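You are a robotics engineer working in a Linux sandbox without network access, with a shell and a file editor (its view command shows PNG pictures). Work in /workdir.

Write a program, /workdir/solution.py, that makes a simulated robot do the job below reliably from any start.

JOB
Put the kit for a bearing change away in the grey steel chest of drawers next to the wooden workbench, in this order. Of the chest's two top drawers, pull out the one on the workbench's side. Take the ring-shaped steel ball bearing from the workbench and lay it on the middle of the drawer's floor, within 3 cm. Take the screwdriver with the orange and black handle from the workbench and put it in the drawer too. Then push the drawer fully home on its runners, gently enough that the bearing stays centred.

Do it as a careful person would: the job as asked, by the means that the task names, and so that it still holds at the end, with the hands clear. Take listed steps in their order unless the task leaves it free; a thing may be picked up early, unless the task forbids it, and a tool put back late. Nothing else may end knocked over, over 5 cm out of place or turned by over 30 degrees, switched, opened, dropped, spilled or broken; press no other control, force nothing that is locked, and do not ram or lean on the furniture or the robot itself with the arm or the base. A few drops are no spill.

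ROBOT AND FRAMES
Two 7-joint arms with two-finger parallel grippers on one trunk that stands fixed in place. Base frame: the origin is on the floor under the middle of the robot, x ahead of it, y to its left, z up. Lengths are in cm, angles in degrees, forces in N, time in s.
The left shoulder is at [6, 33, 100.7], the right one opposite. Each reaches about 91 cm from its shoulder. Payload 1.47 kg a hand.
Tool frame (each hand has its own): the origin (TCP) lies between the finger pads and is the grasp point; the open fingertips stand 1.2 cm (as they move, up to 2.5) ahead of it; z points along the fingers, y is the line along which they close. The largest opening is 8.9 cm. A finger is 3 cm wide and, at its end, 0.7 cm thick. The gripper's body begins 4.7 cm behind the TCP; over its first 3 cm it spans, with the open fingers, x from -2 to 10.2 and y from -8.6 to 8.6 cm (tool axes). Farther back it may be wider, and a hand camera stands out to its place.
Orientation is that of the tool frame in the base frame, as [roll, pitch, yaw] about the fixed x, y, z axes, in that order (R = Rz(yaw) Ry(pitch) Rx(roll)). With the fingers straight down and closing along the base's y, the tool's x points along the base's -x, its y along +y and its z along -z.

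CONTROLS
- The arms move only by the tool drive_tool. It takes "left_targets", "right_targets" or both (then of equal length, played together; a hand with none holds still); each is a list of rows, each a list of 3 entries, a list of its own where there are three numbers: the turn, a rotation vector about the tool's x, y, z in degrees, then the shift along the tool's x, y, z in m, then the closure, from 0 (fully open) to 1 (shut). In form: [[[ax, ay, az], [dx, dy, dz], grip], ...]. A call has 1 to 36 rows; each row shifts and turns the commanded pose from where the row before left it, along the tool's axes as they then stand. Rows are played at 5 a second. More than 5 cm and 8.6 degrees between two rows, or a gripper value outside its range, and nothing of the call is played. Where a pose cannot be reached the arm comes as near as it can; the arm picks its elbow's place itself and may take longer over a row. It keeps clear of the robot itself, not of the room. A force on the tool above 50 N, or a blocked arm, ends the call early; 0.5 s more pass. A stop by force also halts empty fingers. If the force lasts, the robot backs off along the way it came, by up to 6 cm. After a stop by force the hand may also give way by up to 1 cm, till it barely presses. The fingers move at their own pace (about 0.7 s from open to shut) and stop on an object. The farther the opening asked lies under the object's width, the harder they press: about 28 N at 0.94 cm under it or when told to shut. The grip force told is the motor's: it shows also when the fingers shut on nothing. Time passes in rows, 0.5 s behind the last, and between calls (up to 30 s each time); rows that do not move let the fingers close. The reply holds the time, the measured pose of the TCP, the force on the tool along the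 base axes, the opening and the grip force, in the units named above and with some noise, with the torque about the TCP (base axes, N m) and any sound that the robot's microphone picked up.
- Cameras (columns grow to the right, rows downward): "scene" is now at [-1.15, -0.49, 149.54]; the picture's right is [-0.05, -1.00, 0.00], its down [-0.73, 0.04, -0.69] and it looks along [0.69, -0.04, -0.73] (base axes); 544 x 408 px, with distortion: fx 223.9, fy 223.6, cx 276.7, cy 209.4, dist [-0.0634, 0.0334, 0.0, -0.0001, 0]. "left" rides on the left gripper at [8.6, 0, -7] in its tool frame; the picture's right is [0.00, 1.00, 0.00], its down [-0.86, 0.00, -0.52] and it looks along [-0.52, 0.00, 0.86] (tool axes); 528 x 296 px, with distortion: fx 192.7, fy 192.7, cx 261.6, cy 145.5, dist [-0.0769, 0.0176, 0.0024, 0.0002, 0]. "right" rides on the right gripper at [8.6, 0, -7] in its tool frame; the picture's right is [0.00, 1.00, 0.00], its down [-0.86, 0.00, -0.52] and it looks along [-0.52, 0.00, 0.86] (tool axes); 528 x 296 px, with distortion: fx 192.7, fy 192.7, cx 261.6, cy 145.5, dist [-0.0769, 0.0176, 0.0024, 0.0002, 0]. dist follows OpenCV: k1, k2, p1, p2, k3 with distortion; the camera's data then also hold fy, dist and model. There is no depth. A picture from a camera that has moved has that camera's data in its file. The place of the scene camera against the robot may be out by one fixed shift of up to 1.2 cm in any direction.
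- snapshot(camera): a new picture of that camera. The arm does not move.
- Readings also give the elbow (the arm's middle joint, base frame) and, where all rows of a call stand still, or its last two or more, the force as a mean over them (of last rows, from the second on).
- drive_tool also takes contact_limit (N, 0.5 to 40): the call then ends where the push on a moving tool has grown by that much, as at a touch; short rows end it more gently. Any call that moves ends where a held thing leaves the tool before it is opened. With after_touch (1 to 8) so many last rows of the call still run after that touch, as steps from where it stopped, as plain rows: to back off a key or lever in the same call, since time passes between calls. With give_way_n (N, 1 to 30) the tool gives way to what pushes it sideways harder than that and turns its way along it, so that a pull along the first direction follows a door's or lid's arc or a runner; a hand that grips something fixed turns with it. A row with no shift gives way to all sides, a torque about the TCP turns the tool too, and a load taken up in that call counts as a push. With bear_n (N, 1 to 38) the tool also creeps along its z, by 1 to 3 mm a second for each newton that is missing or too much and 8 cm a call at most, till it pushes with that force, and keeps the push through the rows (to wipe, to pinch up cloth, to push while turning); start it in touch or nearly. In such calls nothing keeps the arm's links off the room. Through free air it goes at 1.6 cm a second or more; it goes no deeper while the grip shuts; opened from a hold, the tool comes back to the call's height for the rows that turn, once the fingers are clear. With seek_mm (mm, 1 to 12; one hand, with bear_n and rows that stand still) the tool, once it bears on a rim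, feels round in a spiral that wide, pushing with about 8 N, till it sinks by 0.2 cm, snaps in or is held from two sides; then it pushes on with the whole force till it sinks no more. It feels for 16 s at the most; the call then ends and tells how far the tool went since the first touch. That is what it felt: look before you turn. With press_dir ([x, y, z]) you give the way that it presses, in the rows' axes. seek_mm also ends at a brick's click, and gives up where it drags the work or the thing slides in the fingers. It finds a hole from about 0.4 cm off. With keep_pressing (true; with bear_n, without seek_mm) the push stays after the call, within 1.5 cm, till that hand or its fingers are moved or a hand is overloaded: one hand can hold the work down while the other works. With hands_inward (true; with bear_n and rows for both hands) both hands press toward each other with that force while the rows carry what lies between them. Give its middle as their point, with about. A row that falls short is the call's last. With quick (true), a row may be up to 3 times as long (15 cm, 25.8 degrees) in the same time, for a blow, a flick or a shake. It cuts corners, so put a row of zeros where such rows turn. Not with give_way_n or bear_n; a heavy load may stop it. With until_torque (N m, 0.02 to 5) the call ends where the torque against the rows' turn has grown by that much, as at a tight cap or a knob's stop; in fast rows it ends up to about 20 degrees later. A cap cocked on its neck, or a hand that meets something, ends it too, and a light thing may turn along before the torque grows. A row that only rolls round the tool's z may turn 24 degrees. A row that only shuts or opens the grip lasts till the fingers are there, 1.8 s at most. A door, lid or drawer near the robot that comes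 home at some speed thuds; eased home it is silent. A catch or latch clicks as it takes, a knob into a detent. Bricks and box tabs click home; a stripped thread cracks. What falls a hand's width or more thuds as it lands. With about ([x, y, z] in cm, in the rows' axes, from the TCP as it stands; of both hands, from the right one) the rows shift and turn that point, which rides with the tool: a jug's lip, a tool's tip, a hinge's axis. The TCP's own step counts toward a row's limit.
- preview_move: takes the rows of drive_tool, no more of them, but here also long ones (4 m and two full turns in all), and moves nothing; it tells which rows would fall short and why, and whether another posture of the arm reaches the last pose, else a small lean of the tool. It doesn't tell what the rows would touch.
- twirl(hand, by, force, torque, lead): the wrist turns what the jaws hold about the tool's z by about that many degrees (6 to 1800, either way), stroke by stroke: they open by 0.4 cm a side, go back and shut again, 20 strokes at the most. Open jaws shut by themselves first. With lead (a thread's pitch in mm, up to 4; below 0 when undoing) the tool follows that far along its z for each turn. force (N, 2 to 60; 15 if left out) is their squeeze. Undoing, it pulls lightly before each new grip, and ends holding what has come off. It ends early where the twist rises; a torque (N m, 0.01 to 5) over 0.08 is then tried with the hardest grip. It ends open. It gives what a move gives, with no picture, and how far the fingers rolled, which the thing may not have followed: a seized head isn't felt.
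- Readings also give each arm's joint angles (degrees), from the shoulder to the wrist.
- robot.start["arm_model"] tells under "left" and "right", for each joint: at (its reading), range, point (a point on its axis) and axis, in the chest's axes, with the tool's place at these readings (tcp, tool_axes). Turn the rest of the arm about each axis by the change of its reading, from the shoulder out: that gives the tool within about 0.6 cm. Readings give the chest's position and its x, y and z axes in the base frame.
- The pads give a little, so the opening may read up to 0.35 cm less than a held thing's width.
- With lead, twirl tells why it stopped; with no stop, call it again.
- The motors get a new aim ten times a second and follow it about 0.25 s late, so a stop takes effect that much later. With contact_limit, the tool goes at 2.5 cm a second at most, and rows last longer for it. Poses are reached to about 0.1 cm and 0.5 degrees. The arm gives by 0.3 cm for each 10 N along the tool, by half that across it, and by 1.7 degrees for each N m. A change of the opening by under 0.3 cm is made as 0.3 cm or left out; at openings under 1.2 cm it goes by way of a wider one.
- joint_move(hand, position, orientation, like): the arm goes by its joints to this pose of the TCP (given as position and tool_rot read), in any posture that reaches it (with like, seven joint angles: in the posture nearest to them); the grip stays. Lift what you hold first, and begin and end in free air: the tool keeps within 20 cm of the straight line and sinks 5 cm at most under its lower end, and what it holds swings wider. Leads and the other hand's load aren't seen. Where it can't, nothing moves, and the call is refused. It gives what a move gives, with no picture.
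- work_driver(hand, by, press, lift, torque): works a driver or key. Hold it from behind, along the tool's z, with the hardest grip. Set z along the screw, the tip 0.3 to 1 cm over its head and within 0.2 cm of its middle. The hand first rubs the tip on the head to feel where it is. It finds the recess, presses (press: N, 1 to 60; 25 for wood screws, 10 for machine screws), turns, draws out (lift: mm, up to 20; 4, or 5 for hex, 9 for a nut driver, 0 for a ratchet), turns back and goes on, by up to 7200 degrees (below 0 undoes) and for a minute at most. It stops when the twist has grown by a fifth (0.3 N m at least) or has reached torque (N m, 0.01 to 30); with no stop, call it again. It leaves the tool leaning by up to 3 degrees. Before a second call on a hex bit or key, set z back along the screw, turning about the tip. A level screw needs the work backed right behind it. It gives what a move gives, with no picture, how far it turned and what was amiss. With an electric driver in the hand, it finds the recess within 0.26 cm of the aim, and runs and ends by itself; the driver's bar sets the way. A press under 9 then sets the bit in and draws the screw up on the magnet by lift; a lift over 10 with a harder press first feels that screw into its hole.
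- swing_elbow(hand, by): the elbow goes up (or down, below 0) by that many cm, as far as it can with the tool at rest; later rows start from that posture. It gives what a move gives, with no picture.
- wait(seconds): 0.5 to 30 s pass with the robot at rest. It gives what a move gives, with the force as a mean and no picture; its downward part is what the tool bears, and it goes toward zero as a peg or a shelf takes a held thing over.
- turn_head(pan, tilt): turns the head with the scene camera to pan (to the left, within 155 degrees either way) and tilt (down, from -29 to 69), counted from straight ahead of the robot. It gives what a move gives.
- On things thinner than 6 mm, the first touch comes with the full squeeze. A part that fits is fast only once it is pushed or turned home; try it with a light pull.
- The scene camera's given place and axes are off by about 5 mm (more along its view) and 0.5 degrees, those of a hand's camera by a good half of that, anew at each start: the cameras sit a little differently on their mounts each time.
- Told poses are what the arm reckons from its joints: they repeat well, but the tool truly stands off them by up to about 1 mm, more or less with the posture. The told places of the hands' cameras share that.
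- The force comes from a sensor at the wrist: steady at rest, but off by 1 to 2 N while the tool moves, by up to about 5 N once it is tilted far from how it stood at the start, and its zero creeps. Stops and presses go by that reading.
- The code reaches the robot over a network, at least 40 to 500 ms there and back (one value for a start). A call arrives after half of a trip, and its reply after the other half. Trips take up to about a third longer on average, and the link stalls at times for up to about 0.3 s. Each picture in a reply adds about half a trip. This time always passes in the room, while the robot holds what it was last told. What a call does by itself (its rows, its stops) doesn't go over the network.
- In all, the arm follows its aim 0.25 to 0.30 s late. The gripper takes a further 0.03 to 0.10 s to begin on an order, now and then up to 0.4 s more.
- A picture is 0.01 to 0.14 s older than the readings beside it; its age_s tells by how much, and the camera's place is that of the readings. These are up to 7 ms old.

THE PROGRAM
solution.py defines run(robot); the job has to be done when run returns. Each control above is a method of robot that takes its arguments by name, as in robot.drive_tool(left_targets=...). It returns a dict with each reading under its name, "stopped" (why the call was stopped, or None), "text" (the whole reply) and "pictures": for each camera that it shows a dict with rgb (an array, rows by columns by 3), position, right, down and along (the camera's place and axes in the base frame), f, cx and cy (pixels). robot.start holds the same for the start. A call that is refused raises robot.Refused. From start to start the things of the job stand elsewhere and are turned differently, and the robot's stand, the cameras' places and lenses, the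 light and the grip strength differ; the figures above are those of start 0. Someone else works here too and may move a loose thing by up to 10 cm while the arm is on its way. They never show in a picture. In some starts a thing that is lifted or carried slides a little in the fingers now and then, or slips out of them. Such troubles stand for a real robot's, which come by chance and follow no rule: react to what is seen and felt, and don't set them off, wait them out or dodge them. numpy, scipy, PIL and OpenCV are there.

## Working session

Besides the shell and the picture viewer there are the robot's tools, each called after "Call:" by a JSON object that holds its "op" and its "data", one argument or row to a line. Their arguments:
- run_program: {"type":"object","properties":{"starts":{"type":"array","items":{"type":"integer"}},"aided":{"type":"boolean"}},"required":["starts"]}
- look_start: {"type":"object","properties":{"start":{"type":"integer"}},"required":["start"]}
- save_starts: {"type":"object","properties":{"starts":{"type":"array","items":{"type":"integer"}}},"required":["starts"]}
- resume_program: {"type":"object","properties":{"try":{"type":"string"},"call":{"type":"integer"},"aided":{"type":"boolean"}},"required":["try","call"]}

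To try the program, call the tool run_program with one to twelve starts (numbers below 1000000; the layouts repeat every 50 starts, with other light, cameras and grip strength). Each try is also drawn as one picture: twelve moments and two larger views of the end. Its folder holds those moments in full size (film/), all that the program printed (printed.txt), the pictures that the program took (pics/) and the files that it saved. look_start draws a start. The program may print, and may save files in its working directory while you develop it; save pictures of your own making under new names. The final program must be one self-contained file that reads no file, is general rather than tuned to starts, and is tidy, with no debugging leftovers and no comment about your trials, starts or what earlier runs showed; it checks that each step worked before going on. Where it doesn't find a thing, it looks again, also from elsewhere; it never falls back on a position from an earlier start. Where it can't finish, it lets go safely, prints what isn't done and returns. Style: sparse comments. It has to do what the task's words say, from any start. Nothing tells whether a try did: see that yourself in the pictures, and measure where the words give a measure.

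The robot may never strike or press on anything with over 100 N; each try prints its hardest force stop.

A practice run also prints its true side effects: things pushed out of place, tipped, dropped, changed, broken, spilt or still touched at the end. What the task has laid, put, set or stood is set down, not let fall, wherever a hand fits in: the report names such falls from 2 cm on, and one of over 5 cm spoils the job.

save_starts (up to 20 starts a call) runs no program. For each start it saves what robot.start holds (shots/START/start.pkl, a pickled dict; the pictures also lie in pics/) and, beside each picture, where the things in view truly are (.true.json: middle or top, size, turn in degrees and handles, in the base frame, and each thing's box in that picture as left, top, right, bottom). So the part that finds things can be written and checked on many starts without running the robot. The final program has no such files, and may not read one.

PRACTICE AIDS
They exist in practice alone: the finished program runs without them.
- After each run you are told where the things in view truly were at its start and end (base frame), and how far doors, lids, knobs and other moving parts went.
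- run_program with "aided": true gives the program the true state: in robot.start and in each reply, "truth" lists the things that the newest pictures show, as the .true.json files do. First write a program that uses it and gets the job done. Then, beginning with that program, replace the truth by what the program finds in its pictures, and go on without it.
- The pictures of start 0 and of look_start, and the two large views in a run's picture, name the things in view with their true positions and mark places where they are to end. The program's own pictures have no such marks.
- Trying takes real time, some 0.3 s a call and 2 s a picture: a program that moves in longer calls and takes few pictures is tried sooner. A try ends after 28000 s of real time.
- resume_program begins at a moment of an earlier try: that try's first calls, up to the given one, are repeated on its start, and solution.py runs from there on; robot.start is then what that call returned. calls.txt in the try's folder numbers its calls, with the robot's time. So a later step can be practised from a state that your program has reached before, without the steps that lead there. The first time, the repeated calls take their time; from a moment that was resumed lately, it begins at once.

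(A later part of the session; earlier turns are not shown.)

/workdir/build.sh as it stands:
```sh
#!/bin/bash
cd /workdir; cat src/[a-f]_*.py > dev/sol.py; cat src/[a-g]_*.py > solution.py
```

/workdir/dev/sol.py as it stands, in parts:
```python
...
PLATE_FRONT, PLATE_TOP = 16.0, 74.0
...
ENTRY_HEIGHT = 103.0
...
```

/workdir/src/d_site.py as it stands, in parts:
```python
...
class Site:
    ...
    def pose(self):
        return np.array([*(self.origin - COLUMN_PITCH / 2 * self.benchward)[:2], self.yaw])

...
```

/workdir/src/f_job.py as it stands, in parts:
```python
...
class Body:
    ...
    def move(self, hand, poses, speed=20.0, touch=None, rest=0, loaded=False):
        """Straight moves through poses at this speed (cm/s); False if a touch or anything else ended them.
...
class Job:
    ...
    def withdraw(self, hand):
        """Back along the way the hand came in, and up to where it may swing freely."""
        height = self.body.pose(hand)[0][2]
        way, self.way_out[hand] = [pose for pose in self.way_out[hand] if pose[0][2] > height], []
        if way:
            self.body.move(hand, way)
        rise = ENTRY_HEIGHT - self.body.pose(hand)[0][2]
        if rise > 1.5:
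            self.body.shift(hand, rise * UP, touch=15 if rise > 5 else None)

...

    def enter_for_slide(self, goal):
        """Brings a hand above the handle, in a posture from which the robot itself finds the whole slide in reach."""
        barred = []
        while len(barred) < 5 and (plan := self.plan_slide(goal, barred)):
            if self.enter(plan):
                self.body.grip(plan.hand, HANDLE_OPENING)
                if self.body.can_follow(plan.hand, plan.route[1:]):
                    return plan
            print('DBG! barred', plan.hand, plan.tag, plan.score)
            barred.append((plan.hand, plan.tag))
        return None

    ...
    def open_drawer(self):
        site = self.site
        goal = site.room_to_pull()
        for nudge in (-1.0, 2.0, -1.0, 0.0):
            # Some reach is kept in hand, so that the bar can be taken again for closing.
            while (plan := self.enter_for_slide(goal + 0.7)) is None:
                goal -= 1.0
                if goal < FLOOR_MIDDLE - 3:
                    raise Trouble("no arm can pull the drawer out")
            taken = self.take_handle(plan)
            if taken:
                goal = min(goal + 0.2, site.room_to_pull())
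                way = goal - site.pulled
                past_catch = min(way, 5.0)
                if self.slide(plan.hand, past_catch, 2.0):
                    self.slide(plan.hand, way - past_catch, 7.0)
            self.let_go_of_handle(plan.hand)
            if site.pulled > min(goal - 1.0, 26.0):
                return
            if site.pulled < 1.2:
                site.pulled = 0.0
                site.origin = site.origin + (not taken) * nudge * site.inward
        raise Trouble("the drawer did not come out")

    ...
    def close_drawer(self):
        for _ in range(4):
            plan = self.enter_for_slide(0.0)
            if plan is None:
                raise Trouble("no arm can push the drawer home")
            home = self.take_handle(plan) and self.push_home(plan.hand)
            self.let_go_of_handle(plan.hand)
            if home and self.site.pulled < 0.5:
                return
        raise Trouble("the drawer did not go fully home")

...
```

```bash
cd /workdir && cat src/d_site.py src/e_plan.py
```

```text
# ---------------------------------------------------------------- the room

def box_distance(points, boxes):
    """Distance from points to each box (low corner, high corner); below 0 inside."""
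    beyond = np.maximum(boxes[:, 0] - points[..., None, :], points[..., None, :] - boxes[:, 1])
    return np.linalg.norm(np.maximum(beyond, 0), axis=-1) + np.minimum(beyond.max(-1), 0)


STAND = np.array([[(-14, -46, 0), (PLATE_FRONT + 0.8, 46, PLATE_TOP + 0.8)], [(-13, -4.5, 0), (-4.5, 4.5, 150)],
                  [(-12, -7, 142), (4, 7, 160)]], float)


class Site:
    """The chest and the workbench. Local axes: depth into the chest, across toward the bench, and height."""

    def __init__(self, front, side):
        self.side, self.column = side, 0 if side > 0 else 1
        self.pulled = 0.0
        self.bench_front = self.bench_edge = None
        self.set_pose(front)

    def set_pose(self, front):
        self.yaw = front[2]
        self.inward, self.benchward = heading(self.yaw), self.side * heading(self.yaw + 90)
        self.origin = np.array([front[0], front[1], 0]) + COLUMN_PITCH / 2 * self.benchward

    def pose(self):
        return np.array([*(self.origin - COLUMN_PITCH / 2 * self.benchward)[:2], self.yaw])

    @classmethod
    def beside_bench(cls, picture, front):
        """The site for this pose of the chest, if a wooden top adjoins it on one side."""
        depth, across = np.meshgrid(np.arange(-45, 45, 0.5), np.arange(0, 70, 0.5), indexing="ij")
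        for side in (-1, 1):
            site = cls(front, side)
            wood = picture.wood(site.at(depth, across, BENCH_TOP))
            wood = ndimage.binary_opening(wood, iterations=2)
            if wood[:, 80:].mean() < 0.3:
                continue
            site.bench_front = depth[np.argmax(wood[:, 80:].mean(1) > 0.4), 0]
            site.bench_edge = across[0, np.argmax(wood[depth[:, 0] > site.bench_front].mean(0) > 0.4)]
            if FRONT_HALF_WIDTH - 2 < site.bench_edge < 45:
                return site
        return None

    def at(self, depth, across, height):
        return self.origin + np.stack(np.broadcast_arrays(depth, across, height), -1) @ self.axes()

    def axes(self):
        return np.array([self.inward, self.benchward, UP])

    def local(self, points):
        return (points - self.origin) @ self.axes().T

    def floor_middle(self):
        return self.at(FLOOR_MIDDLE - self.pulled, 0, FLOOR_HEIGHT)

    def room_to_pull(self):
        """How far the drawer can come out before its runners end or its front nears the robot's stand."""
        corner = self.at(0, np.array([-1, 1]) * FRONT_HALF_WIDTH, 0)[:, 0].min()
        bar = self.at(-BAR_STANDOFF, 0, 0)[0]
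        return min(TRAVEL - 2.5, (min(corner - 0.8, bar - 3.4) - PLATE_FRONT) / self.inward[0])

    def on_surface(self, points, height, margin=0.0):
        """Which points lie over the bench, the chest's top, the drawer's floor or the robot's stand."""
        depth, across, _ = np.moveaxis(self.local(points), -1, 0)
        if height == BENCH_TOP:
            return (depth > self.bench_front + margin) & (depth < CHEST_DEPTH - 2) & (across > self.bench_edge + margin)
        if height == CHEST_TOP:
            return (depth > CHEST_EDGE + margin) & (depth < 30) & (np.abs(across - 7) < 13 - margin)
        if height == FLOOR_HEIGHT:
            return ((np.abs(depth + self.pulled - FLOOR_MIDDLE) < FLOOR_LENGTH / 2 - margin)
                    & (np.abs(across) < FLOOR_HALF_WIDTH - margin))
        return (points[..., 0] < PLATE_FRONT - margin) & (points[..., 0] > 0) & (np.abs(points[..., 1]) < 24)

    def boxes(self):
        half, far, front = COLUMN_PITCH / 2, -1.5 * COLUMN_PITCH, -self.pulled
        return np.array([
            [(self.bench_front, self.bench_edge, 0), (CHEST_DEPTH, 200, BENCH_TOP)],
            [(CHEST_EDGE, far, WALL_TOP), (CHEST_DEPTH, half, CHEST_TOP)],
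            [(10, far, CHEST_TOP), (CHEST_DEPTH, 0, CHEST_TOP + 9)],  # what stands on the chest
            [(-BAR_STANDOFF, far, 0), (CHEST_DEPTH, -half, FRONT_TOP)],
            [(front, -half, 0), (CHEST_DEPTH, half, FLOOR_HEIGHT)],
            [(front, -FRONT_HALF_WIDTH, FRONT_BOTTOM), (front + FRONT_THICKNESS, FRONT_HALF_WIDTH, FRONT_TOP)],
            [(front, FLOOR_HALF_WIDTH, 0), (CHEST_DEPTH, FRONT_HALF_WIDTH, WALL_TOP)],
            [(front, -FRONT_HALF_WIDTH, 0), (CHEST_DEPTH, -FLOOR_HALF_WIDTH, WALL_TOP)],
            [(CHEST_DEPTH, -200, 0), (200, 200, 300)]], float)  # the wall

    def distance(self, points):
        return np.minimum(box_distance(self.local(points), self.boxes()).min(-1), box_distance(points, STAND).min(-1))


class Clutter:
    """Other things that lie on a surface, as points under them."""

    def __init__(self, points, top):
        self.tree = cKDTree(np.vstack([np.reshape(points, (-1, 3))[:, :2], [1e3, 1e3]]))
        self.top = top

    def distance(self, points):
        flat = self.tree.query(points[..., :2], distance_upper_bound=15)[0]
        return np.hypot(np.minimum(flat, 15), np.maximum(points[..., 2] - self.top, 0))


def bench_clutter(picture, site, own=None):
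    """What isn't wood on the bench, apart from the points `own`."""
    depth, across = np.meshgrid(np.arange(site.bench_front + 2.5, CHEST_DEPTH - 4, 0.4),
                                np.arange(site.bench_edge + 2.5, site.bench_edge + 75, 0.4), indexing="ij")
    points = site.at(depth, across, BENCH_TOP + 0.7)
    warmth, redness = picture.sample(picture.warmth, points), picture.sample(picture.redness, points)
    wood = picture.wood(points)
    if not wood.any():
        return Clutter([], BENCH_TOP)
    foreign = (warmth < 0.5 * np.median(warmth[wood])) | (np.abs(redness - np.median(redness[wood])) > 0.15)
    points = points[ndimage.binary_opening(foreign, np.ones((2, 2)))]
    if own is not None:
        points = points[Clutter(own, 1e3).distance(points) > 3.4]
    return Clutter(points, BENCH_TOP + TOOLS_HEIGHT)


# ---------------------------------------------------------------- the kit and how it is held

Style = namedtuple("Style", "lean flip")  # what stays the same between taking a thing and putting it down


class Kit:
    """A thing to put away; `body` holds points along it from its grip point, each with a radius."""

    def __init__(self, name, find, width, grip_height, grip_shift, corner_shift, body, leans, rolls, flips):
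        self.name, self.find, self.width = name, find, width
        self.grip_height, self.grip_shift, self.corner_shift = grip_height, grip_shift, corner_shift
        self.body = np.array(body, float)
        self.styles = [Style(lean, flip) for lean in leans for flip in flips]
        self.rolls = rolls
        self.is_round = len(body) == 1
        self.opening = width + 2.6

    def outline(self, place, yaw):
        return place + (self.grip_shift + self.body[:, :1]) * heading(yaw)

    def grasp(self, place, yaw, style, roll):
        """The tool's pose with the fingers down on the surface; leaning ones take a flat thing at their low corner."""
        r = downward(yaw + style.flip, style.lean, roll)
        point = place + self.grip_shift * heading(yaw) + self.grip_height * UP
        point = point - self.corner_shift * np.clip(style.lean / 14, -1, 1) * r[:, 0]
        corner = FINGER_WIDTH / 2 * abs(r[2, 0]) + (self.width / 2 + FINGER_THICKNESS) * abs(r[2, 1])
        reach = (point[2] - place[2] - corner) / -r[2, 2]
        return point + (reach - tip_length(self.width)) * r[:, 2], r

    def held_spheres(self, style):
        p, r = self.grasp(np.zeros(3), 0.0, style, 0.0)
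        return np.column_stack([(self.outline(self.grip_height * UP, 0.0) - p) @ r, self.body[:, 1]])

    def is_held(self, opening):
        return self.width - 0.9 < opening < self.width + 0.5


BEARING = Kit("ball bearing", find_bearing, BEARING_DIAMETER, grip_height=0.8, grip_shift=0.0, corner_shift=0.75,
              body=[(0, 2.1)], leans=(0, 10, -10, 17, -17, 24, -24, 30, -30, 36, -38, -46), rolls=(0,), flips=(0,))
SCREWDRIVER = Kit("screwdriver", find_screwdriver, 3.2, grip_height=HANDLE_DIAMETER / 2, grip_shift=0.5,
                  corner_shift=0.0, body=[(-3.6, 1.7), (0, 1.7), (3.8, 1.5), (7.5, 0.5), (11, 0.5), (14.8, 0.5)],
                  leans=(0, 13, -13, 26, -26, -38), rolls=(0, 9, -9, 18, -18), flips=(0, 180))


# ---------------------------------------------------------------- planning

Plan = namedtuple("Plan", "score hand planner route first last tag")  # first, last: the postures at the route's ends
ENTRY_HEIGHT = 103.0
CARRY_HEIGHT = 99.5


def stack(routes):
    return (np.array([[pose[0] for pose in route] for route in routes]),
            np.array([[pose[1] for pose in route] for route in routes]))


class Planner:
    """Rates routes of one hand, which are lists of poses joined by straight moves."""

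    def __init__(self, hand, arms, site, opening, low=None, clutter=None):
        self.hand, self.arm, self.site, self.clutter = hand, arms[hand], site, clutter
        body = hand_spheres(opening)
        self.extra = body if low is None else np.vstack([body, low])
        self.first_low = len(LINK_SPHERES) + len(body)
        self.other = arms[other(hand)].spheres(PARKED, hand_spheres(MAX_OPENING))

    def clearance(self, q):
        """Room left to the furniture and the robot, and to loose things."""
        centres, radii = self.arm.spheres(q, self.extra)
        links = len(LINK_SPHERES)
        loose = np.full(len(q), 9.0)
        if self.clutter is not None:
            loose = (self.clutter.distance(centres[:, links:]) - radii[links:]).min(-1)
        # Fingers and held things may touch the surface under them.
        centres[:, self.first_low:, 2] += radii[self.first_low:] + 2.5
        gaps = [self.site.distance(centres[:, BASE_SPHERES:]) - radii[BASE_SPHERES:]]
        outer, outer_radii = centres[:, FOREARM_SPHERE:], radii[FOREARM_SPHERE:]
        for near, near_radii in (self.other, (centres[:, :FOREARM_SPHERE - 6], radii[:FOREARM_SPHERE - 6])):
            squares = (np.sum(outer ** 2, -1)[..., None] + np.sum(near ** 2, -1)[..., None, :]
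                       - 2 * outer @ transposed(near))
            gaps.append((np.sqrt(np.maximum(squares, 0)) - near_radii).min(-1) - outer_radii + LINK_MARGIN)
        return np.min([gap.min(-1) for gap in gaps], 0), loose

    def rate(self, q):
        """How comfortable postures are: 0 at best, minus infinity if they are unsafe."""
        room, loose = self.clearance(q)
        slack = self.arm.slack(q)
        rating = (-0.5 * np.maximum(3 - room, 0) ** 2 - 4 * np.maximum(1.2 - loose, 0)
                  - 0.008 * np.maximum(22 - slack, 0) ** 2)
        return np.where((room > 0.3) & (slack > 3), rating, -np.inf)

    def trace(self, q, p, r):
        """Follows routes from the postures q; gives the postures at their ends and the worst rating on the way."""
        q, worst = np.array(q, float), np.zeros(len(q))
        for k in range(1, p.shape[1]):
            swing = Rotation.from_matrix(transposed(r[:, k - 1]) @ r[:, k]).as_rotvec()
            shift = p[:, k] - p[:, k - 1]
            steps = 1 + int(max(np.linalg.norm(shift, axis=-1).max() / 4, np.linalg.norm(swing, axis=-1).max() / 0.2))
            for t in np.arange(1, steps + 1) / steps:
                live = np.isfinite(worst)
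                if not live.any():
                    return q, worst
                aim = r[live, k - 1] @ Rotation.from_rotvec(t * swing[live]).as_matrix()
                q[live], miss = self.arm.follow(q[live], p[live, k - 1] + t * shift[live], aim)
                worst[live] = np.minimum(worst[live], np.where(miss < 0.3, self.rate(q[live]), -np.inf))
        return q, worst

    def from_here(self, q, routes, costs):
        """Plans for routes that begin at the posture q, the best first."""
        last, worst = self.trace(np.tile(q, (len(routes), 1)), *stack(routes))
        scores = worst - costs
        return [Plan(scores[k], self.hand, self, routes[k], q, last[k], k)
                for k in np.argsort(-scores) if scores[k] > -np.inf]

    def allows(self, q, route):
        return bool(self.from_here(q, [route], np.zeros(1)))

    def from_anywhere(self, routes, costs, near, key=-1, tries=150):
        """Plans with a free first posture, the best first; the posture is chosen at the pose `key` of the routes."""
        p, r = stack(routes)
        key %= p.shape[1]
        q, index = self.arm.postures(p[:, key], r[:, key], step=8)
        if not len(q):
            return []
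        elbow = self.arm.forward(q)[2][:, 3, 2]
        prices = np.asarray(costs)[index] + 0.04 * np.maximum(115 - elbow, 0) + 0.004 * np.abs(q - near).max(-1)
        ratings = self.rate(q)
        chosen = np.argsort(prices - ratings)[:tries]
        chosen = chosen[np.isfinite(ratings[chosen])]
        if not len(chosen):
            return []
        q, index = q[chosen], index[chosen]
        first, before = self.trace(q, p[index, key::-1], r[index, key::-1])
        last, after = self.trace(q, p[index, key:], r[index, key:])
        scores = np.minimum(ratings[chosen], np.minimum(before, after)) - prices[chosen]
        return [Plan(scores[k], self.hand, self, routes[index[k]], first[k], last[k], index[k])
                for k in np.argsort(-scores) if scores[k] > -np.inf]

    def sweep(self, postures):
        """The least room on a move by the joints through these postures."""
        t = np.linspace(0, 1, 25)[:, None]
        return self.clearance(np.vstack([a + t * (b - a) for a, b in zip(postures, postures[1:])]))[0].min()


def approach(pose, shoulder, height, follow_lean=1.0):
    """The way down to a working pose: from a high entry by a place to look from and one to check from."""
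    p, r = pose
    back = -r[:, 2] / -r[2, 2]
    back[:2] *= follow_lean
    check, look = p + 3.5 * back, p + 10 * back
    entry = look + max(height - look[2], 0) * (back * [0.7, 0.7, 1])
    away = (entry - shoulder) * [1, 1, 0]
    stretch = unit(away) * np.clip(np.linalg.norm(away) - 62, 0, 4)
    if p[2] > FRONT_TOP:
        look = look - stretch
    return [(entry - stretch, r), (look, r), (check, r), (p, r)]


def crossing(start, end, site, long_way=False):
    """A level route that keeps in front of the chest; the tool turns the short or the long way round."""
    (p0, r0), (p1, r1) = start, end
    yaw = wrap(azimuth(r1[:, 0]) - azimuth(r0[:, 0]))
    yaw -= 360 * np.sign(yaw) * long_way
    tilt = Rotation.from_matrix((turn("z", yaw) @ r0).T @ r1).as_rotvec()
    route = [start]
    for t in (0.25, 0.5, 0.75):
        p = p0 + t * (p1 - p0)
        depth, across, _ = site.local(p)
        if across < site.bench_edge:
            p = p - max(depth - max(site.local(p1)[0], -4), 0) * site.inward
        route.append((p, turn("z", t * yaw) @ r0 @ Rotation.from_rotvec(t * tilt).as_matrix()))
    return route + [end]


def effort(route):
    return sum(0.01 * np.linalg.norm(b[0] - a[0]) + 0.15 * Rotation.from_matrix(a[1].T @ b[1]).magnitude()
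               for a, b in zip(route, route[1:]))


Target = namedtuple("Target", "place yaw cost")


def drawer_targets(kit, site, taken):
    """Places on the drawer's floor: the middle for the bearing, any that leaves it alone for the screwdriver."""
    if kit is BEARING:
        return [Target(site.floor_middle() - short * site.inward, site.yaw + yaw, 0.6 * short)
                for short in (0.0, 0.8) for yaw in range(0, 360, 15)]
    targets = []
    for depth in np.arange(9, 25, 4.0) - site.pulled:
        for across in (-10.5, -7.8, -4, 0, 4, 7.8, 10.5):
            for yaw in range(0, 360, 30):
                place = site.at(depth, across, FLOOR_HEIGHT)
                outline = kit.outline(place, site.yaw + yaw)
                apart = taken.distance(outline).min()
                if site.on_surface(outline, FLOOR_HEIGHT, 3.0).all() and apart > 7.0:
                    rolling = abs(np.sin(np.radians(yaw)))
                    targets.append(Target(place, site.yaw + yaw, 1.5 * rolling + 0.15 * max(11 - apart, 0)))
    return targets


def bench_targets(kit, site, clutter):
    """Free places near the bench's corner, where both hands can get at a thing."""
    targets = []
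    for depth in (9, 15, 21):
        for across in (8, 14, 20):
            for yaw in range(0, 360, 45):
                place = site.at(site.bench_front + depth, site.bench_edge + across, BENCH_TOP)
                outline = kit.outline(place, site.yaw + yaw)
                if site.on_surface(outline, BENCH_TOP, 5.0).all() and clutter.distance(outline).min() > 5:
                    targets.append(Target(place, site.yaw + yaw, 0.1 * across + 0.05 * depth))
    return targets


def handle_pose(site, pulled, tilt, lean, flip):
    """The grip on the handle's bar: slanting down toward the front, one finger behind the bar."""
    t, s = np.radians([tilt, lean])
    z = np.cos(s) * (np.sin(t) * site.inward - np.cos(t) * UP) - np.sin(s) * site.benchward
    y = flip * (np.cos(t) * site.inward + np.sin(t) * UP)
    bar = site.at(-pulled - BAR_STANDOFF, 0.05 * lean, BAR_HEIGHT)
    return bar - 0.8 * z, np.column_stack([np.cross(y, z), y, z])


def handle_approach(site, pose):
    p, r = pose
    pulled = -site.local(p)[0] - BAR_STANDOFF
    near = p - 4.5 * r[:, 2]
    above = near + 13 * UP + min(max(pulled - 22, -2), 0) * site.inward
    entry = above + (ENTRY_HEIGHT - above[2]) * UP + np.clip(pulled - 15, -3, 8) * site.inward
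    return [(entry, r), (above, r), (near, r), (p, r)]
```

```bash
cd /workdir && cat src/c_vision.py; cat dev/score.py; ls
```

```text
# ---------------------------------------------------------------- vision

class Picture:
    """A camera picture that can be sampled at points of the room."""

    def __init__(self, data, opening=None):
        self.eye = np.array(data["position"], float)
        self.axes = np.array([data["right"], data["down"], data["along"]], float)
        self.focal = np.array([data["f"], data.get("fy", data["f"])])
        self.centre = np.array([data["cx"], data["cy"]])
        self.distortion = data.get("dist", np.zeros(5))
        rgb = cv2.GaussianBlur(np.asarray(data["rgb"], np.float32), (0, 0), 0.5)
        red, green, blue = np.moveaxis(np.log(rgb + 12), -1, 0)
        self.light = np.log(rgb.mean(-1) + 12)
        self.warmth = red - blue
        self.redness = red - green
        if opening is not None:
            self.hide_fingers(opening)

    def hide_fingers(self, opening):
        rows, columns = np.indices(self.light.shape)
        across, down = (columns - self.centre[0]) / self.focal[0], (rows - self.centre[1]) / self.focal[1]
        hidden = (down > 0.62) | ((down > 0.08) & (np.abs(across) > (opening / 2 - 0.4) / 13)
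                                  & (np.abs(across) < opening / 26 + 1.8 * down))
        for layer in (self.light, self.warmth, self.redness):
            layer[hidden] = np.nan

    def pixels(self, points):
        c = (points - self.eye) @ self.axes.T
        x, y = (c[..., k] / np.maximum(c[..., 2], 1e-3) for k in (0, 1))
        k1, k2, p1, p2, k3 = self.distortion
        r2 = np.minimum(x * x + y * y, 4)
        gain = 1 + r2 * (k1 + r2 * (k2 + r2 * k3))
        u = x * gain + 2 * p1 * x * y + p2 * (r2 + 2 * x * x)
        v = y * gain + p1 * (r2 + 2 * y * y) + 2 * p2 * x * y
        return np.where((c[..., 2:] > 1) & (r2[..., None] < 4), np.stack([u, v], -1) * self.focal + self.centre, -9)

    def sample(self, layer, points):
        """The layer where the points appear; NaN where they are out of sight."""
        uv = self.pixels(points)
        return ndimage.map_coordinates(layer, [uv[..., 1], uv[..., 0]], order=1, cval=np.nan)

    def wood(self, points):
        return (self.sample(self.warmth, points) > 0.38) & (self.sample(self.redness, points) > 0.08)


def level_grid(low, high, z, step):
    x, y = np.meshgrid(np.arange(low[0], high[0], step), np.arange(low[1], high[1], step), indexing="ij")
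    return np.stack([x, y, np.full_like(x, z)], -1)


def climb(score, start, steps):
    """The nearest maximum of score."""
    start = np.asarray(start, float)
    simplex = np.vstack([start, start + np.diag(steps)])
    best = minimize(lambda v: -score(v), start, method="Nelder-Mead",
                    options={"initial_simplex": simplex, "xatol": 0.01, "fatol": 1e-5})
    return best.x, -best.fun


def label_contrast(picture, pose, inset):
    """How much brighter each drawer label is than its surround, for a chest front at (x, y, yaw)."""
    along = np.linspace(-0.45, 0.45, 14) * LABEL_LENGTH
    sides = [(a, s * LABEL_WIDTH / 2, 0, s) for a in along for s in (1, -1)]
    ends = [(s * LABEL_LENGTH / 2, h, s, 0) for h in np.linspace(-0.8, 0.8, 5) for s in (1, -1)]
    rim = np.array(sides + ends)
    middles = np.array([(side * COLUMN_PITCH / 2, z) for z in LABEL_HEIGHTS for side in (1, -1)])
    face = np.array([heading(pose[2] + 90), UP])
    inner, outer = (picture.sample(picture.light, [pose[0], pose[1], 0]
                                   + (middles[:, None] + rim[:, :2] + s * inset * rim[:, 2:]) @ face) for s in (-1, 1))
    return np.clip(np.nan_to_num(inner - outer), -0.3, 0.8).mean(1)


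def fit_chest(picture, pose, insets):
    weights = np.repeat([1.0, 0.6, 0.2], 2)
    for inset in insets:
        pose, _ = climb(lambda v: weights @ label_contrast(picture, v, inset), pose, [inset, inset, 1.5 * inset])
    return pose, label_contrast(picture, pose, 0.6)


def find_chest(picture):
    """Poses (x, y, yaw) of the middle of the chest's front that fit the white labels, the likeliest first."""
    grid = level_grid((15, -100), (125, 100), 0, 0.5)
    stripes = np.zeros(grid.shape[:2], np.float32)
    for z, weight in zip(LABEL_HEIGHTS, (1.0, 0.6, 0.4)):
        above, high, low, below = (picture.sample(picture.light, grid + (z + dz) * UP) for dz in (2.3, 0.6, -0.6, -2.3))
        stripes += weight * np.clip(np.nan_to_num((high + low) / 2 - np.maximum(above, below)), 0, 0.4)
    line = np.arange(-36, 36.1, 0.5)
    on_label = np.abs(np.abs(line) - COLUMN_PITCH / 2) < LABEL_LENGTH / 2
    pattern = np.where(on_label, 1 / on_label.sum(), -1 / (~on_label).sum())
    guesses = []
    for yaw in np.arange(-80, 81, 2.0):
        kernel = np.zeros((147, 147), np.float32)
        cells = np.round(73 + 2 * line[:, None] * heading(yaw + 90)[:2]).astype(int)
        np.add.at(kernel, tuple(cells.T), pattern)
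        match = cv2.filter2D(stripes, -1, kernel, borderType=cv2.BORDER_CONSTANT)
        peak = np.unravel_index(match.argmax(), match.shape)
        guesses.append((match[peak], (*grid[peak][:2], yaw)))
    best = fit_chest(picture, max(guesses)[1], (0.9, 0.6))[0]
    column = np.array([*COLUMN_PITCH * heading(best[2] + 90)[:2], 0])
    fits = [fit_chest(picture, best + k * column, (0.6,)) for k in (0, 1, -1)]
    return [pose for pose, contrast in sorted(fits, key=lambda fit: -fit[1].sum())
            if contrast[:2].max() > 0.15 and contrast.sum() > 0.6]


def refine_chest(picture, pose, column):
    """The chest's pose from a near view, given a rough one, truest for this column; None if the labels don't fit."""
    shifts = [pose + [*(a * heading(pose[2]) + b * heading(pose[2] + 90))[:2], 0]
              for a in np.arange(-4.5, 4.6, 0.5) for b in np.arange(-3, 3.1, 1.0)]
    start = max(shifts, key=lambda v: label_contrast(picture, v, 0.7)[:4].sum())
    pose, contrast = fit_chest(picture, start, (0.6, 0.25))
    if contrast[:2].max() < 0.15 or contrast[2:4].max() < 0.1:
        return None
    shifts = [pose + [*b * heading(pose[2] + 90)[:2], 0] for b in np.arange(-2, 2.01, 0.05)]
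    return max(shifts, key=lambda v: label_contrast(picture, v, 0.4)[column:4:2].sum())


Sighting = namedtuple("Sighting", "place yaw score")  # place lies on the surface, under the ring or handle


def peaks(values, window, count):
    values = np.nan_to_num(values, nan=-9)
    found = np.argwhere((values == ndimage.maximum_filter(values, window)) & (values > 0))
    return [tuple(i) for i in found[np.argsort(-values[tuple(found.T)])[:count]]]


def bearing_match(picture, places):
    """How well a light hub, a dark seal and a light rim show in each of 12 directions."""
    spokes = heading(np.arange(0, 360, 30.0))
    top = places[..., None, :] + BEARING_HEIGHT * UP
    hub, seal, rim = (picture.sample(picture.light, top + r * spokes) for r in (0.45, 1.18, 1.83))
    return np.nan_to_num(hub - seal), np.nan_to_num(rim - seal)


def find_bearing(picture, grid, inside):
    def rough(places):
        hub, rim = bearing_match(picture, places)
        return np.sort(np.minimum(hub, 2 * rim + 0.1), -1)[..., 1:5].mean(-1)

    def fine(v):
        hub, rim = bearing_match(picture, np.array([*v, height]))
        return np.minimum(hub, 1).mean() + np.minimum(rim, 1).mean() - hub.std()

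    height = grid[0, 0, 2]
    match = np.zeros(inside.shape)
    match[inside] = rough(grid[inside])
    found = []
    for peak in peaks(match, 9, 6):
        place = np.array([*climb(fine, grid[peak][:2], [0.15, 0.15])[0], height])
        face = place + BEARING_HEIGHT * UP + np.multiply.outer([0.4, 1.1, 1.6], heading(np.arange(0, 360, 30.0)))
        around = place + 3.6 * heading(np.arange(0, 360, 30.0))
        warmth = np.nan_to_num(picture.sample(picture.warmth, face), nan=1).mean()
        on_wood = picture.wood(around).mean() > 0.5
        if warmth < (np.nanmedian(picture.sample(picture.warmth, around)) - 0.25 if on_wood else 0.35):
            found.append(Sighting(place, 0.0, float(rough(place))))
    # From close above, the polished faces mirror the dark gripper.
    return max((s for s in found if s.score > (0.08 if np.linalg.norm(s.place - picture.eye) < 25 else 0.2)),
               key=lambda s: s.score, default=None)


def driver_template():
    """Points (along, across, toward the eye) on and beside a screwdriver, and the part that each belongs to."""
    points = []
    for s in np.arange(-4.2, 5.9, 0.4):
        radius = np.interp(s, [-4.4, -3.2, 1.0, 3.2, 5.8], [1.3, 1.6, 1.6, 1.25, 1.25])
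        part = "grip" if -3.0 < s < 3.2 else "orange"
        points += [(s, k * radius, radius * np.sqrt(1 - k * k), part) for k in np.linspace(-0.85, 0.85, 7)]
        points += [(s, side * (radius + gap), 0, "ground") for side in (1, -1) for gap in (0.3, 0.8)]
    for s in np.arange(7.4, 14.1, 0.4):
        points += [(s, t, 0, "shaft") for t in (-0.12, 0.12)] + [(s, t, 0, "ground") for t in (-1, -0.6, 0.6, 1)]
    parts = np.array([[p[3] == name for name in ("ground", "orange", "grip", "shaft")] for p in points], float)
    return np.array([p[:3] for p in points]), parts


DRIVER_POINTS, DRIVER_PARTS = driver_template()


def driver_match(picture, poses, height):
    """The share of the picture's variation that a screwdriver at (x, y, yaw) explains; below 0 for wrong colours."""
    along = heading(poses[..., 2])
    middle = np.concatenate([poses[..., :2], np.full(poses.shape[:-1] + (1,), height + HANDLE_DIAMETER / 2)], -1)
    across = unit(np.cross(along, picture.eye - middle))
    points = middle[..., None, :] + DRIVER_POINTS @ np.stack([along, across, np.cross(across, along)], -2)
    red, light = np.maximum(picture.sample(picture.redness, points), -0.1), picture.sample(picture.light, points)
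    seen = np.isfinite(red)
    counts = seen @ DRIVER_PARTS + 1e-6
    explained, total, means = 0, 1e-6, []
    for values in (np.nan_to_num(red), 0.25 * np.nan_to_num(light)):
        mean = values.sum(-1, keepdims=True) / counts.sum(-1, keepdims=True)
        means.append(values @ DRIVER_PARTS / counts)
        explained += np.sum(counts * (means[-1] - mean) ** 2, -1)
        total += np.sum(seen * (values - mean) ** 2, -1)
    (ground, orange, grip, shaft), (_, orange_light, grip_light, _) = (np.moveaxis(m, -1, 0) for m in means)
    faults = [0.05 - (orange - ground), 0.15 - (orange - grip), 0.12 - (orange - shaft),
              0.03 - (orange_light - grip_light), 0.4 - (counts / DRIVER_PARTS.sum(0))[..., :3].min(-1)]
    return explained / total * (0.7 + 0.3 * seen.mean(-1)) - 8 * np.maximum(faults, 0).sum(0)


def find_screwdriver(picture, grid, inside):
    height, step = grid[0, 0, 2], grid[1, 0, 0] - grid[0, 0, 0]
    red = np.maximum(np.nan_to_num(picture.sample(picture.redness, grid + 2.3 * UP)), 0)
    red = ndimage.gaussian_filter(red, 0.4 / step)
    orange = red - ndimage.grey_opening(red, size=int(5 / step))
    yaws = np.arange(0, 360, 6.0)
    starts = []
    for peak in peaks(orange * inside, int(3 / step), 12):
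        poses = np.vstack([np.column_stack([(grid[peak] - s * heading(yaws))[:, :2], yaws]) for s in (4.6, -4.0)])
        values = driver_match(picture, poses, height)
        for half in (values[:len(yaws)].argmax(), len(yaws) + values[len(yaws):].argmax()):
            starts.append((values[half], tuple(poses[half])))
    fits = [climb(lambda v: driver_match(picture, v, height), start, [0.4, 0.4, 3])
            for _, start in sorted(starts, reverse=True)[:4]]
    return max((Sighting(np.array([*pose[:2], height]), wrap(pose[2]), score) for pose, score in fits if score > 0.58),
               key=lambda s: s.score, default=None)


def label_travel(picture, site):
    """How far the drawer's label stands out from the chest, or None if it isn't seen."""
    travels = np.arange(-3, TRAVEL + 3, 0.1)
    front = site.pose()
    contrast = [label_contrast(picture, front - [*t * site.inward[:2], 0], 0.5)[site.column] for t in travels]
    return travels[np.argmax(contrast)] if max(contrast) > 0.15 else None


import sys,glob,re,os
# summary of the debug logs of a run
for d in sorted(glob.glob(f'/workdir/runs/{sys.argv[1]}_start*'),key=lambda d:int(d.split('start')[-1])):
    print('==',os.path.basename(d))
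    for l in open(d+'/log.txt'):
        if re.search(r'DBG! (bar |plan|carry ended|set|barred|refused|put back|no reach|handle short|travel)|out of reach|heard|Stopped|DBG! look .* None',l):
            print('  ',l.strip().replace('the commanded pose is now the measured one','')[:int(sys.argv[2]) if len(sys.argv)>2 else 150])
build.sh
dev
pics
runs
shots
solution.py
src
start0
```

```bash
cd /workdir && python3 - <<'E'
import re
p='src/d_site.py'; s=open(p).read()
s=s.replace("bar - 3.4) - PLATE_FRONT)","bar - 4.2) - PLATE_FRONT)")
open(p,'w').write(s)
p='src/f_job.py'; s=open(p).read()
old=s[s.index('        height = self.body.pose(hand)[0][2]\n        way, self.way_out'):s.index('        rise = ENTRY_HEIGHT - self.body')]
new='''        way, self.way_out[hand] = self.way_out[hand], []
        for touch in (None, 15):
            way = [pose for pose in way if pose[0][2] > self.body.pose(hand)[0][2]]
            if not way or self.body.move(hand, way, touch=touch):
                break
'''
s=s.replace(old,new)
s=s.replace("def enter_for_slide(self, goal):","def enter_for_slide(self, goal, tries):")
s=s.replace("while len(barred) < 5 and","while len(barred) < tries and")
s=s.replace("self.enter_for_slide(goal + 0.7)","self.enter_for_slide(goal + 0.7, 3)")
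s=s.replace("self.enter_for_slide(0.0)","self.enter_for_slide(0.0, 8)")
open(p,'w').write(s)
E
./build.sh; sed -n '/def withdraw/,/def swing_to/p' src/f_job.py; ls runs | tail -30
```

```text
    def withdraw(self, hand):
        """Back along the way the hand came in, and up to where it may swing freely."""
        way, self.way_out[hand] = self.way_out[hand], []
        for touch in (None, 15):
            way = [pose for pose in way if pose[0][2] > self.body.pose(hand)[0][2]]
            if not way or self.body.move(hand, way, touch=touch):
                break
        rise = ENTRY_HEIGHT - self.body.pose(hand)[0][2]
        if rise > 1.5:
            self.body.shift(hand, rise * UP, touch=15 if rise > 5 else None)

    def swing_to(self, hand, q):
006_start0
007_start0
008_start1
009_start1
010_start22
011_start1
012_start1
013_start0
013_start1
013_start12
013_start22
014_start0
015_start0
016_start10
016_start12
016_start27
016_start3
016_start45
016_start7
017_start10
017_start2
017_start26
017_start30
017_start33
017_start36
017_start40
017_start5
018_start26
018_start33
018_start36
```

Call:
{"op": "run_program", "data": {
  "starts": [104,106,108,109,111,113]
}}

```text
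start 104: the program ran to its end; ended at 294 s after 172 calls; force stops 0; side effects: none; picture: runs/019_start104/film.png
truly, at the start (base frame, cm): spares chest pull wheel drawer middle [64.9, 25.0, 75.2], slid to 0.0 (shut 0.0, open 33.7); ball bearing middle [36.8, -12.2, 90.6], turned -33.0 degrees; cross screwdriver middle [70.6, -26.5, 91.5], turned 9.0 degrees
truly, at the end (base frame, cm): spares chest pull wheel drawer middle [64.9, 25.0, 75.2], slid to -0.0 (shut 0.0, open 33.7); ball bearing middle [73.2, 24.4, 70.0], turned -33.0 degrees; cross screwdriver middle [68.1, 31.4, 70.9], turned 30.0 degrees
truly, parts that move: spares chest pull wheel drawer slides from 0 (shut) to 337 (open) mm: 0 at the start, 0 to 262.5 on the way, -0 at the end; spares chest relay drawer slides from 0 (shut) to 337 (open) mm: 0 at the start, 0 to 0 on the way, 0 at the end; spares chest coding foil reel drawer slides from 0 (shut) to 337 (open) mm: 0 at the start, 0 to 0 on the way, 0 at the end; spares chest seal jaw drawer slides from 0 (shut) to 337 (open) mm: 0 at the start, 0 to 0 on the way, 0 at the end
DBG! carry ended stopped in row 5 (right hand): the held thing left the tool;  [ 65.31 -27.34  99.24] 0.0
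DBG! carry ended stopped in row 5 (right hand): the held thing left the tool;  [ 65.4  -27.66  98.09] 0.0
DBG! carry ended stopped in row 5 (right hand): the held thing left the tool;  [ 63.4  -28.13  99.56] 0.0
Done: the bearing and the screwdriver are in the drawer, and it is shut.

start 106: the program ran to its end; ended at 193 s after 112 calls; force stops 0; side effects: none; picture: runs/019_start106/film.png
truly, at the start (base frame, cm): spares chest pull wheel drawer middle [64.9, 30.0, 75.2], slid to 0.0 (shut 0.0, open 33.7); ball bearing middle [35.6, -8.7, 90.6], turned -168.0 degrees; cross screwdriver middle [66.9, -43.4, 91.5], turned -77.0 degrees
truly, at the end (base frame, cm): spares chest pull wheel drawer middle [64.9, 30.0, 75.2], slid to -0.0 (shut 0.0, open 33.7); ball bearing middle [73.4, 29.6, 70.0], turned -168.0 degrees; cross screwdriver middle [64.2, 21.9, 70.9], turned 1.0 degrees; hex key middle [50.0, -60.0, 90.2], turned -70.0 degrees
truly, parts that move: spares chest pull wheel drawer slides from 0 (shut) to 337 (open) mm: 0 at the start, 0 to 262.8 on the way, -0 at the end; spares chest relay drawer slides from 0 (shut) to 337 (open) mm: 0 at the start, 0 to 0 on the way, 0 at the end; spares chest coding foil reel drawer slides from 0 (shut) to 337 (open) mm: 0 at the start, 0 to 0 on the way, 0 at the end; spares chest seal jaw drawer slides from 0 (shut) to 337 (open) mm: 0 at the start, 0 to 0 on the way, 0 at the end
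Done: the bearing and the screwdriver are in the drawer, and it is shut.

start 108: the program ran to its end; ended at 235 s after 140 calls; force stops 0; side effects: none; picture: runs/019_start108/film.png
truly, at the start (base frame, cm): spares chest pull wheel drawer middle [64.9, 25.0, 75.2], slid to 0.0 (shut 0.0, open 33.7); ball bearing middle [39.8, -11.4, 90.6], turned -98.0 degrees; cross screwdriver middle [35.4, -32.5, 91.5], turned -62.0 degrees; pull wheel middle [69.0, 36.0, 91.4], turned -90.0 degrees; pull wheel middle [69.0, 45.0, 91.4], turned -90.0 degrees
truly, at the end (base frame, cm): spares chest pull wheel drawer middle [64.9, 25.0, 75.2], slid to 0.0 (shut 0.0, open 33.7); cross screwdriver middle [64.1, 16.6, 70.9], turned -2.0 degrees; adjustable spanner middle [44.5, -50.0, 90.8], turned -5.0 degrees
truly, parts that move: spares chest pull wheel drawer slides from 0 (shut) to 337 (open) mm: 0 at the start, 0 to 260.8 on the way, 0 at the end; spares chest relay drawer slides from 0 (shut) to 337 (open) mm: 0 at the start, 0 to 0 on the way, 0 at the end; spares chest coding foil reel drawer slides from 0 (shut) to 337 (open) mm: 0 at the start, 0 to 0 on the way, 0 at the end; spares chest seal jaw drawer slides from 0 (shut) to 337 (open) mm: 0 at the start, 0 to 0 on the way, 0 at the end
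DBG! carry ended stopped in row 17 (right hand): the held thing left the tool;  [38.65 21.58 99.46] 0.0
DBG! barred right (33, 20, 1) -3.366982805675657
Done: the bearing and the screwdriver are in the drawer, and it is shut.

start 109: the program ran to its end; ended at 209 s after 109 calls; force stops 0; side effects: none; picture: runs/019_start109/film.png
truly, at the start (base frame, cm): spares chest pull wheel drawer middle [69.9, 25.0, 75.2], slid to 0.0 (shut 0.0, open 33.7); ball bearing middle [50.6, -18.1, 90.6], turned 108.0 degrees; cross screwdriver middle [70.8, -21.2, 91.5], turned 95.0 degrees; adjustable spanner middle [55.0, -40.4, 90.8], turned -5.0 degrees
truly, at the end (base frame, cm): spares chest pull wheel drawer middle [69.9, 25.0, 75.2], slid to -0.0 (shut 0.0, open 33.7); cross screwdriver middle [70.1, 17.1, 70.9], turned 180.0 degrees
truly, parts that move: spares chest pull wheel drawer slides from 0 (shut) to 337 (open) mm: 0 at the start, 0 to 309.8 on the way, -0 at the end; spares chest relay drawer slides from 0 (shut) to 337 (open) mm: 0 at the start, 0 to 0 on the way, 0 at the end; spares chest coding foil reel drawer slides from 0 (shut) to 337 (open) mm: 0 at the start, 0 to 0 on the way, 0 at the end
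DBG! barred right (33, 20, 1) -3.4507860299324147
Done: the bearing and the screwdriver are in the drawer, and it is shut.

start 111: the program ran to its end; ended at 226 s after 115 calls; force stops 0; side effects: none; picture: runs/019_start111/film.png
truly, at the start (base frame, cm): spares chest pull wheel drawer middle [69.9, 25.0, 75.2], slid to 0.0 (shut 0.0, open 33.7); ball bearing middle [37.5, -19.0, 90.6], turned -174.0 degrees; cross screwdriver middle [50.7, -26.5, 91.5], turned 62.0 degrees
truly, at the end (base frame, cm): spares chest pull wheel drawer middle [69.9, 25.0, 75.2], slid to -0.0 (shut 0.0, open 33.7); ball bearing middle [78.5, 24.7, 70.0], turned -176.0 degrees; cross screwdriver middle [73.2, 17.7, 70.9], turned 2.0 degrees
truly, parts that move: spares chest pull wheel drawer slides from 0 (shut) to 337 (open) mm: 0 at the start, 0 to 313.5 on the way, -0 at the end; spares chest relay drawer slides from 0 (shut) to 337 (open) mm: 0 at the start, 0 to 0 on the way, 0 at the end; spares chest coding foil reel drawer slides from 0 (shut) to 337 (open) mm: 0 at the start, 0 to 0 on the way, 0 at the end
Done: the bearing and the screwdriver are in the drawer, and it is shut.

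start 113: the program ran to its end; ended at 257 s after 126 calls; force stops 0; side effects: none; picture: runs/019_start113/film.png
truly, at the start (base frame, cm): spares chest pull wheel drawer middle [64.9, 25.0, 75.2], slid to 0.0 (shut 0.0, open 33.7); ball bearing middle [53.9, -10.5, 90.6], turned -74.0 degrees; cross screwdriver middle [46.8, -29.0, 91.5], turned -48.0 degrees
truly, at the end (base frame, cm): spares chest pull wheel drawer middle [64.9, 25.0, 75.2], slid to -0.0 (shut 0.0, open 33.7); ball bearing middle [73.1, 24.3, 70.0], turned -67.0 degrees; cross screwdriver middle [64.3, 16.5, 70.9], turned -1.0 degrees; adjustable spanner middle [41.4, -50.0, 90.8], turned -5.0 degrees
truly, parts that move: spares chest pull wheel drawer slides from 0 (shut) to 337 (open) mm: 0 at the start, 0 to 260.4 on the way, -0 at the end; spares chest relay drawer slides from 0 (shut) to 337 (open) mm: 0 at the start, 0 to 0 on the way, 0 at the end; spares chest coding foil reel drawer slides from 0 (shut) to 337 (open) mm: 0 at the start, 0 to 0 on the way, 0 at the end; spares chest seal jaw drawer slides from 0 (shut) to 337 (open) mm: 0 at the start, 0 to 0 on the way, 0 at the end
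DBG! barred right (33, 20, 1) -3.1289200260956687
Done: the bearing and the screwdriver are in the drawer, and it is shut.
```

```bash
cd /workdir && for s in 108 109; do echo == $s; grep -E "DBG!|STOP|heard" runs/019_start$s/log.txt | cut -c1-230; done; ls runs/019_start108 runs/019_start108/pics | head -80
```

```text
== 108
        DBG! posture [  59.  -41.  -31.  119.  -20.   98. -149.] [  39.  -67.  -27.  104.  -33.  130. -137.] [   8.  -53.  -28.  107.  -21.  117. -161.]
        DBG! survey [50.63 25.27  0.  ] -0.011672720206374736 -23.5 31.0 {'ball bearing': Sighting(place=array([ 40.54, -11.71,  90.  ]), yaw=0.0, score=0.8149482011795044), 'screwdriver': Sighting(place=array([ 33.3, -27.8,  90. 
        DBG! front [49.51 24.22  0.  ] -0.47711788283801765
        DBG! bar right (33, 30, 1) -3.6 short 0.07 error 0.34 [49.85 24.22  0.  ] 0.0
        DBG! travel 26.03 seen 24.000000000000025
        DBG! plan ball bearing right Style(lean=17, flip=0) -0.7 -1.3
        DBG! look ball bearing 1 Sighting(place=array([ 39.81, -11.47,  90.  ]), yaw=0.0, score=0.8080790042877197)
        DBG! look ball bearing 2 Sighting(place=array([ 39.9 , -11.49,  90.  ]), yaw=0.0, score=0.8553658723831177)
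        DBG! carry -0.6 [23.4   0.05 72.1 ]
        DBG! grip 4.17 [ 0.2 -0.2  0.3]
 47 t  80.7 drive_tool r at [38.65 21.58 99.46] q [  92   36  -40   73    6   73 -107] F [ 0.3 -0.3  0.3] w 0.0 STOP stopped in row 17 (right hand): the held thing left the tool; the commanded pose is now the measured one || heard
        DBG! carry ended stopped in row 17 (right hand): the held thing left the tool; the commanded pose is now the measured one [38.65 21.58 99.46] 0.0
        DBG! posture [  54.  -32.  -30.   92.  -20.  113. -128.] [  39.  -67.  -27.  104.  -33.  130. -137.] [   8.  -53.  -28.  107.  -21.  116. -161.]
        DBG! search ball bearing Sighting(place=array([45.35, 12.55, 69.4 ]), yaw=0.0, score=0.6546005010604858)
        DBG! plan ball bearing left Style(lean=30, flip=0) -2.5 -2.8
        DBG! look ball bearing 1 Sighting(place=array([44.03, 12.43, 69.4 ]), yaw=0.0, score=0.4629589319229126)
        DBG! look ball bearing 2 Sighting(place=array([44.27, 12.66, 69.4 ]), yaw=0.0, score=0.6291433572769165)
        DBG! carry -0.2 [23.  -0.2 72.2]
        DBG! grip 4.13 [-0.7  0.3  4.1]
 73 t 122.5 drive_tool l at [46.84 24.52 72.32] q [-20  24  31 139 117   7  25] F [-0.3  0.1  0.4] w 4.13 STOP stopped in row 7 (left hand): the force on the tool changed by as much as was asked; the commanded pose now lies on the
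        DBG! set [0.02 0.07 0.12] 4.13 [-0.3  0.1  0.4]
        DBG! placed Sighting(place=array([46.68, 23.81, 69.4 ]), yaw=0.0, score=0.5565649271011353) [47.02 24.24 69.4 ]
        DBG! plan screwdriver left Style(lean=0, flip=0) -0.4 -2.0
        DBG! look screwdriver 1 Sighting(place=array([ 33.29, -27.54,  90.  ]), yaw=-63.40343821149827, score=0.6600542848793712)
        DBG! look screwdriver 2 Sighting(place=array([ 33.3 , -27.69,  90.  ]), yaw=-63.20821427562885, score=0.6802587243456066)
        DBG! carry -1.6 [ 9.5   7.8  71.85]
        DBG! grip 3.39 [ 0.  -0.1  2.3]
 94 t 164.9 drive_tool l at [33.25 16.55 71.92] q [ 38  10  -6 159   5  11  27] F [ 0.1 -0.7 -0.2] w 3.29 STOP stopped in row 6 (left hand): the force on the tool changed by as much as was asked; the commanded pose now lies on the
        DBG! set [-0.01 -0.01  0.07] 3.29 [ 0.1 -0.7 -0.2]
        DBG! placed Sighting(place=array([32.68, 17.22, 69.4 ]), yaw=-2.575699986715108, score=0.7284595530828532) [47.02 24.24 69.4 ]
        DBG! check [Sighting(place=array([47.36, 24.01, 69.4 ]), yaw=0.0, score=0.5626950263977051), Sighting(place=array([32.13, 16.9 , 69.4 ]), yaw=-2.702516850534721, score=0.7182616769225368)] [47.02 24.24 69.4 ]
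        DBG! posture [ 93.  13. -21.  96. -25.  56. -34.] [109.   2. -33. 116. -39.  40.   7.] [ 98.   2. -21. 116. -40.  40.   7.]
        DBG! barred right (33, 20, 1) -3.366982805675657
        DBG! posture [ 98.   2. -21. 116. -40.  40.   7.] [ 71.  -1.   3. 121. -41.  31.   8.] [ 96.  -1. -22. 121. -42.  32.   8.]
        DBG! bar right (33, 30, 1) -3.1 short -0.06 error 0.02 [49.85 24.22  0.  ] 26.01
        DBG! travel -0.09 seen -0.799999999999998
== 109
        DBG! posture [  74.  -43.  -27.  110.  -19.  108. -133.] [  39.  -67.  -27.  104.  -33.  130. -137.] [   8.  -53.  -28.  107.  -21.  117. -161.]
        DBG! posture [  45.  -42.  -20.  103.  -18.  112. -140.] [  39.  -67.  -27.  104.  -33.  130. -137.] [   8.  -53.  -28.  107.  -22.  117. -161.]
        DBG! survey [54.74 26.1   0.  ] -0.31101750246493387 -23.5 30.0 {'ball bearing': Sighting(place=array([ 50.38, -17.03,  90.  ]), yaw=0.0, score=0.734890341758728), 'screwdriver': Sighting(place=array([ 70.75, -25.49,  90. 
        DBG! front [55.01 24.95  0.  ] 0.28022722436757835
        DBG! bar right (33, 30, 1) -3.7 short 0.03 error -0.09 [54.91 24.95  0.  ] 0.0
        DBG! travel 30.97 seen 29.60000000000003
        DBG! plan ball bearing right Style(lean=0, flip=0) -0.3 -1.0
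        DBG! look ball bearing 1 Sighting(place=array([ 50.39, -17.99,  90.  ]), yaw=0.0, score=0.5919876098632812)
        DBG! look ball bearing 2 Sighting(place=array([ 50.42, -18.06,  90.  ]), yaw=0.0, score=0.7407714128494263)
        DBG! carry -0.7 [23.2  -0.   71.77]
        DBG! grip 4.12 [-0.6 -0.5  2.7]
 51 t  99.5 drive_tool r at [47.17 24.92 71.83] q [ 53  71   3  46  -3  63 -79] F [0.  0.3 0.1] w 4.12 STOP stopped in row 7 (right hand): the force on the tool changed by as much as was asked; the commanded pose now lies on the r
        DBG! set [0.03 0.01 0.06] 4.12 [0.  0.3 0.1]
        DBG! placed Sighting(place=array([47.2, 24.6, 69.4]), yaw=0.0, score=0.7387319803237915) [47.14 24.91 69.4 ]
        DBG! plan screwdriver right Style(lean=0, flip=0) -0.1 -1.8
        DBG! look screwdriver 1 Sighting(place=array([ 71.23, -26.81,  90.  ]), yaw=95.91066029781166, score=0.8388742080212114)
        DBG! look screwdriver 2 Sighting(place=array([ 71.29, -26.96,  90.  ]), yaw=95.7087795540865, score=0.7761883330236203)
        DBG! carry -1.7 [20.5   7.8  71.85]
        DBG! grip 3.35 [ 0.4 -0.6  0.6]
 70 t 140.9 drive_tool r at [44.48 17.06 71.9 ] q [  59   51   -8   85    9   45 -133] F [-0.3 -0.3  0. ] w 3.35 STOP stopped in row 6 (right hand): the force on the tool changed by as much as was asked; the commanded pose now lie
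        DBG! set [-0.   -0.04  0.05] 3.35 [-0.3 -0.3  0. ]
        DBG! placed Sighting(place=array([44.83, 16.76, 69.4 ]), yaw=179.05705530757177, score=0.8050416865410656) [47.14 24.91 69.4 ]
        DBG! check [Sighting(place=array([47.23, 24.47, 69.4 ]), yaw=0.0, score=0.7589846849441528), Sighting(place=array([44.69, 16.66, 69.4 ]), yaw=176.6474132318025, score=0.8118279145042109)] [47.14 24.91 69.4 ]
        DBG! barred right (33, 20, 1) -3.4507860299324147
        DBG! posture [116.   3. -40. 115. -38.  39.   5.] [ 79.  -0.  -6. 121. -40.  31.   6.] [114.  -0. -41. 121. -41.  31.   7.]
        DBG! bar right (33, 30, 1) -3.2 short 0.03 error 0.03 [54.91 24.95  0.  ] 30.94
        DBG! travel -0.02 seen 0.400000000000003
runs/019_start108:
calls.txt
film
film.png
log.txt
pics
printed.txt
solution.py

runs/019_start108/pics:
000_left.json
000_left.png
000_right.json
000_right.png
000_scene.json
000_scene.png
007_scene.json
007_scene.png
012_left.json
012_left.png
045_scene.json
045_scene.png
051_right.json
051_right.png
054_right.json
054_right.png
069_scene.json
069_scene.png
080_left.json
080_left.png
083_left.json
083_left.png
096_left.json
096_left.png
106_left.json
106_left.png
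108_left.json
108_left.png
121_left.json
121_left.png
135_right.json
135_right.png
169_scene.json
169_scene.png
```

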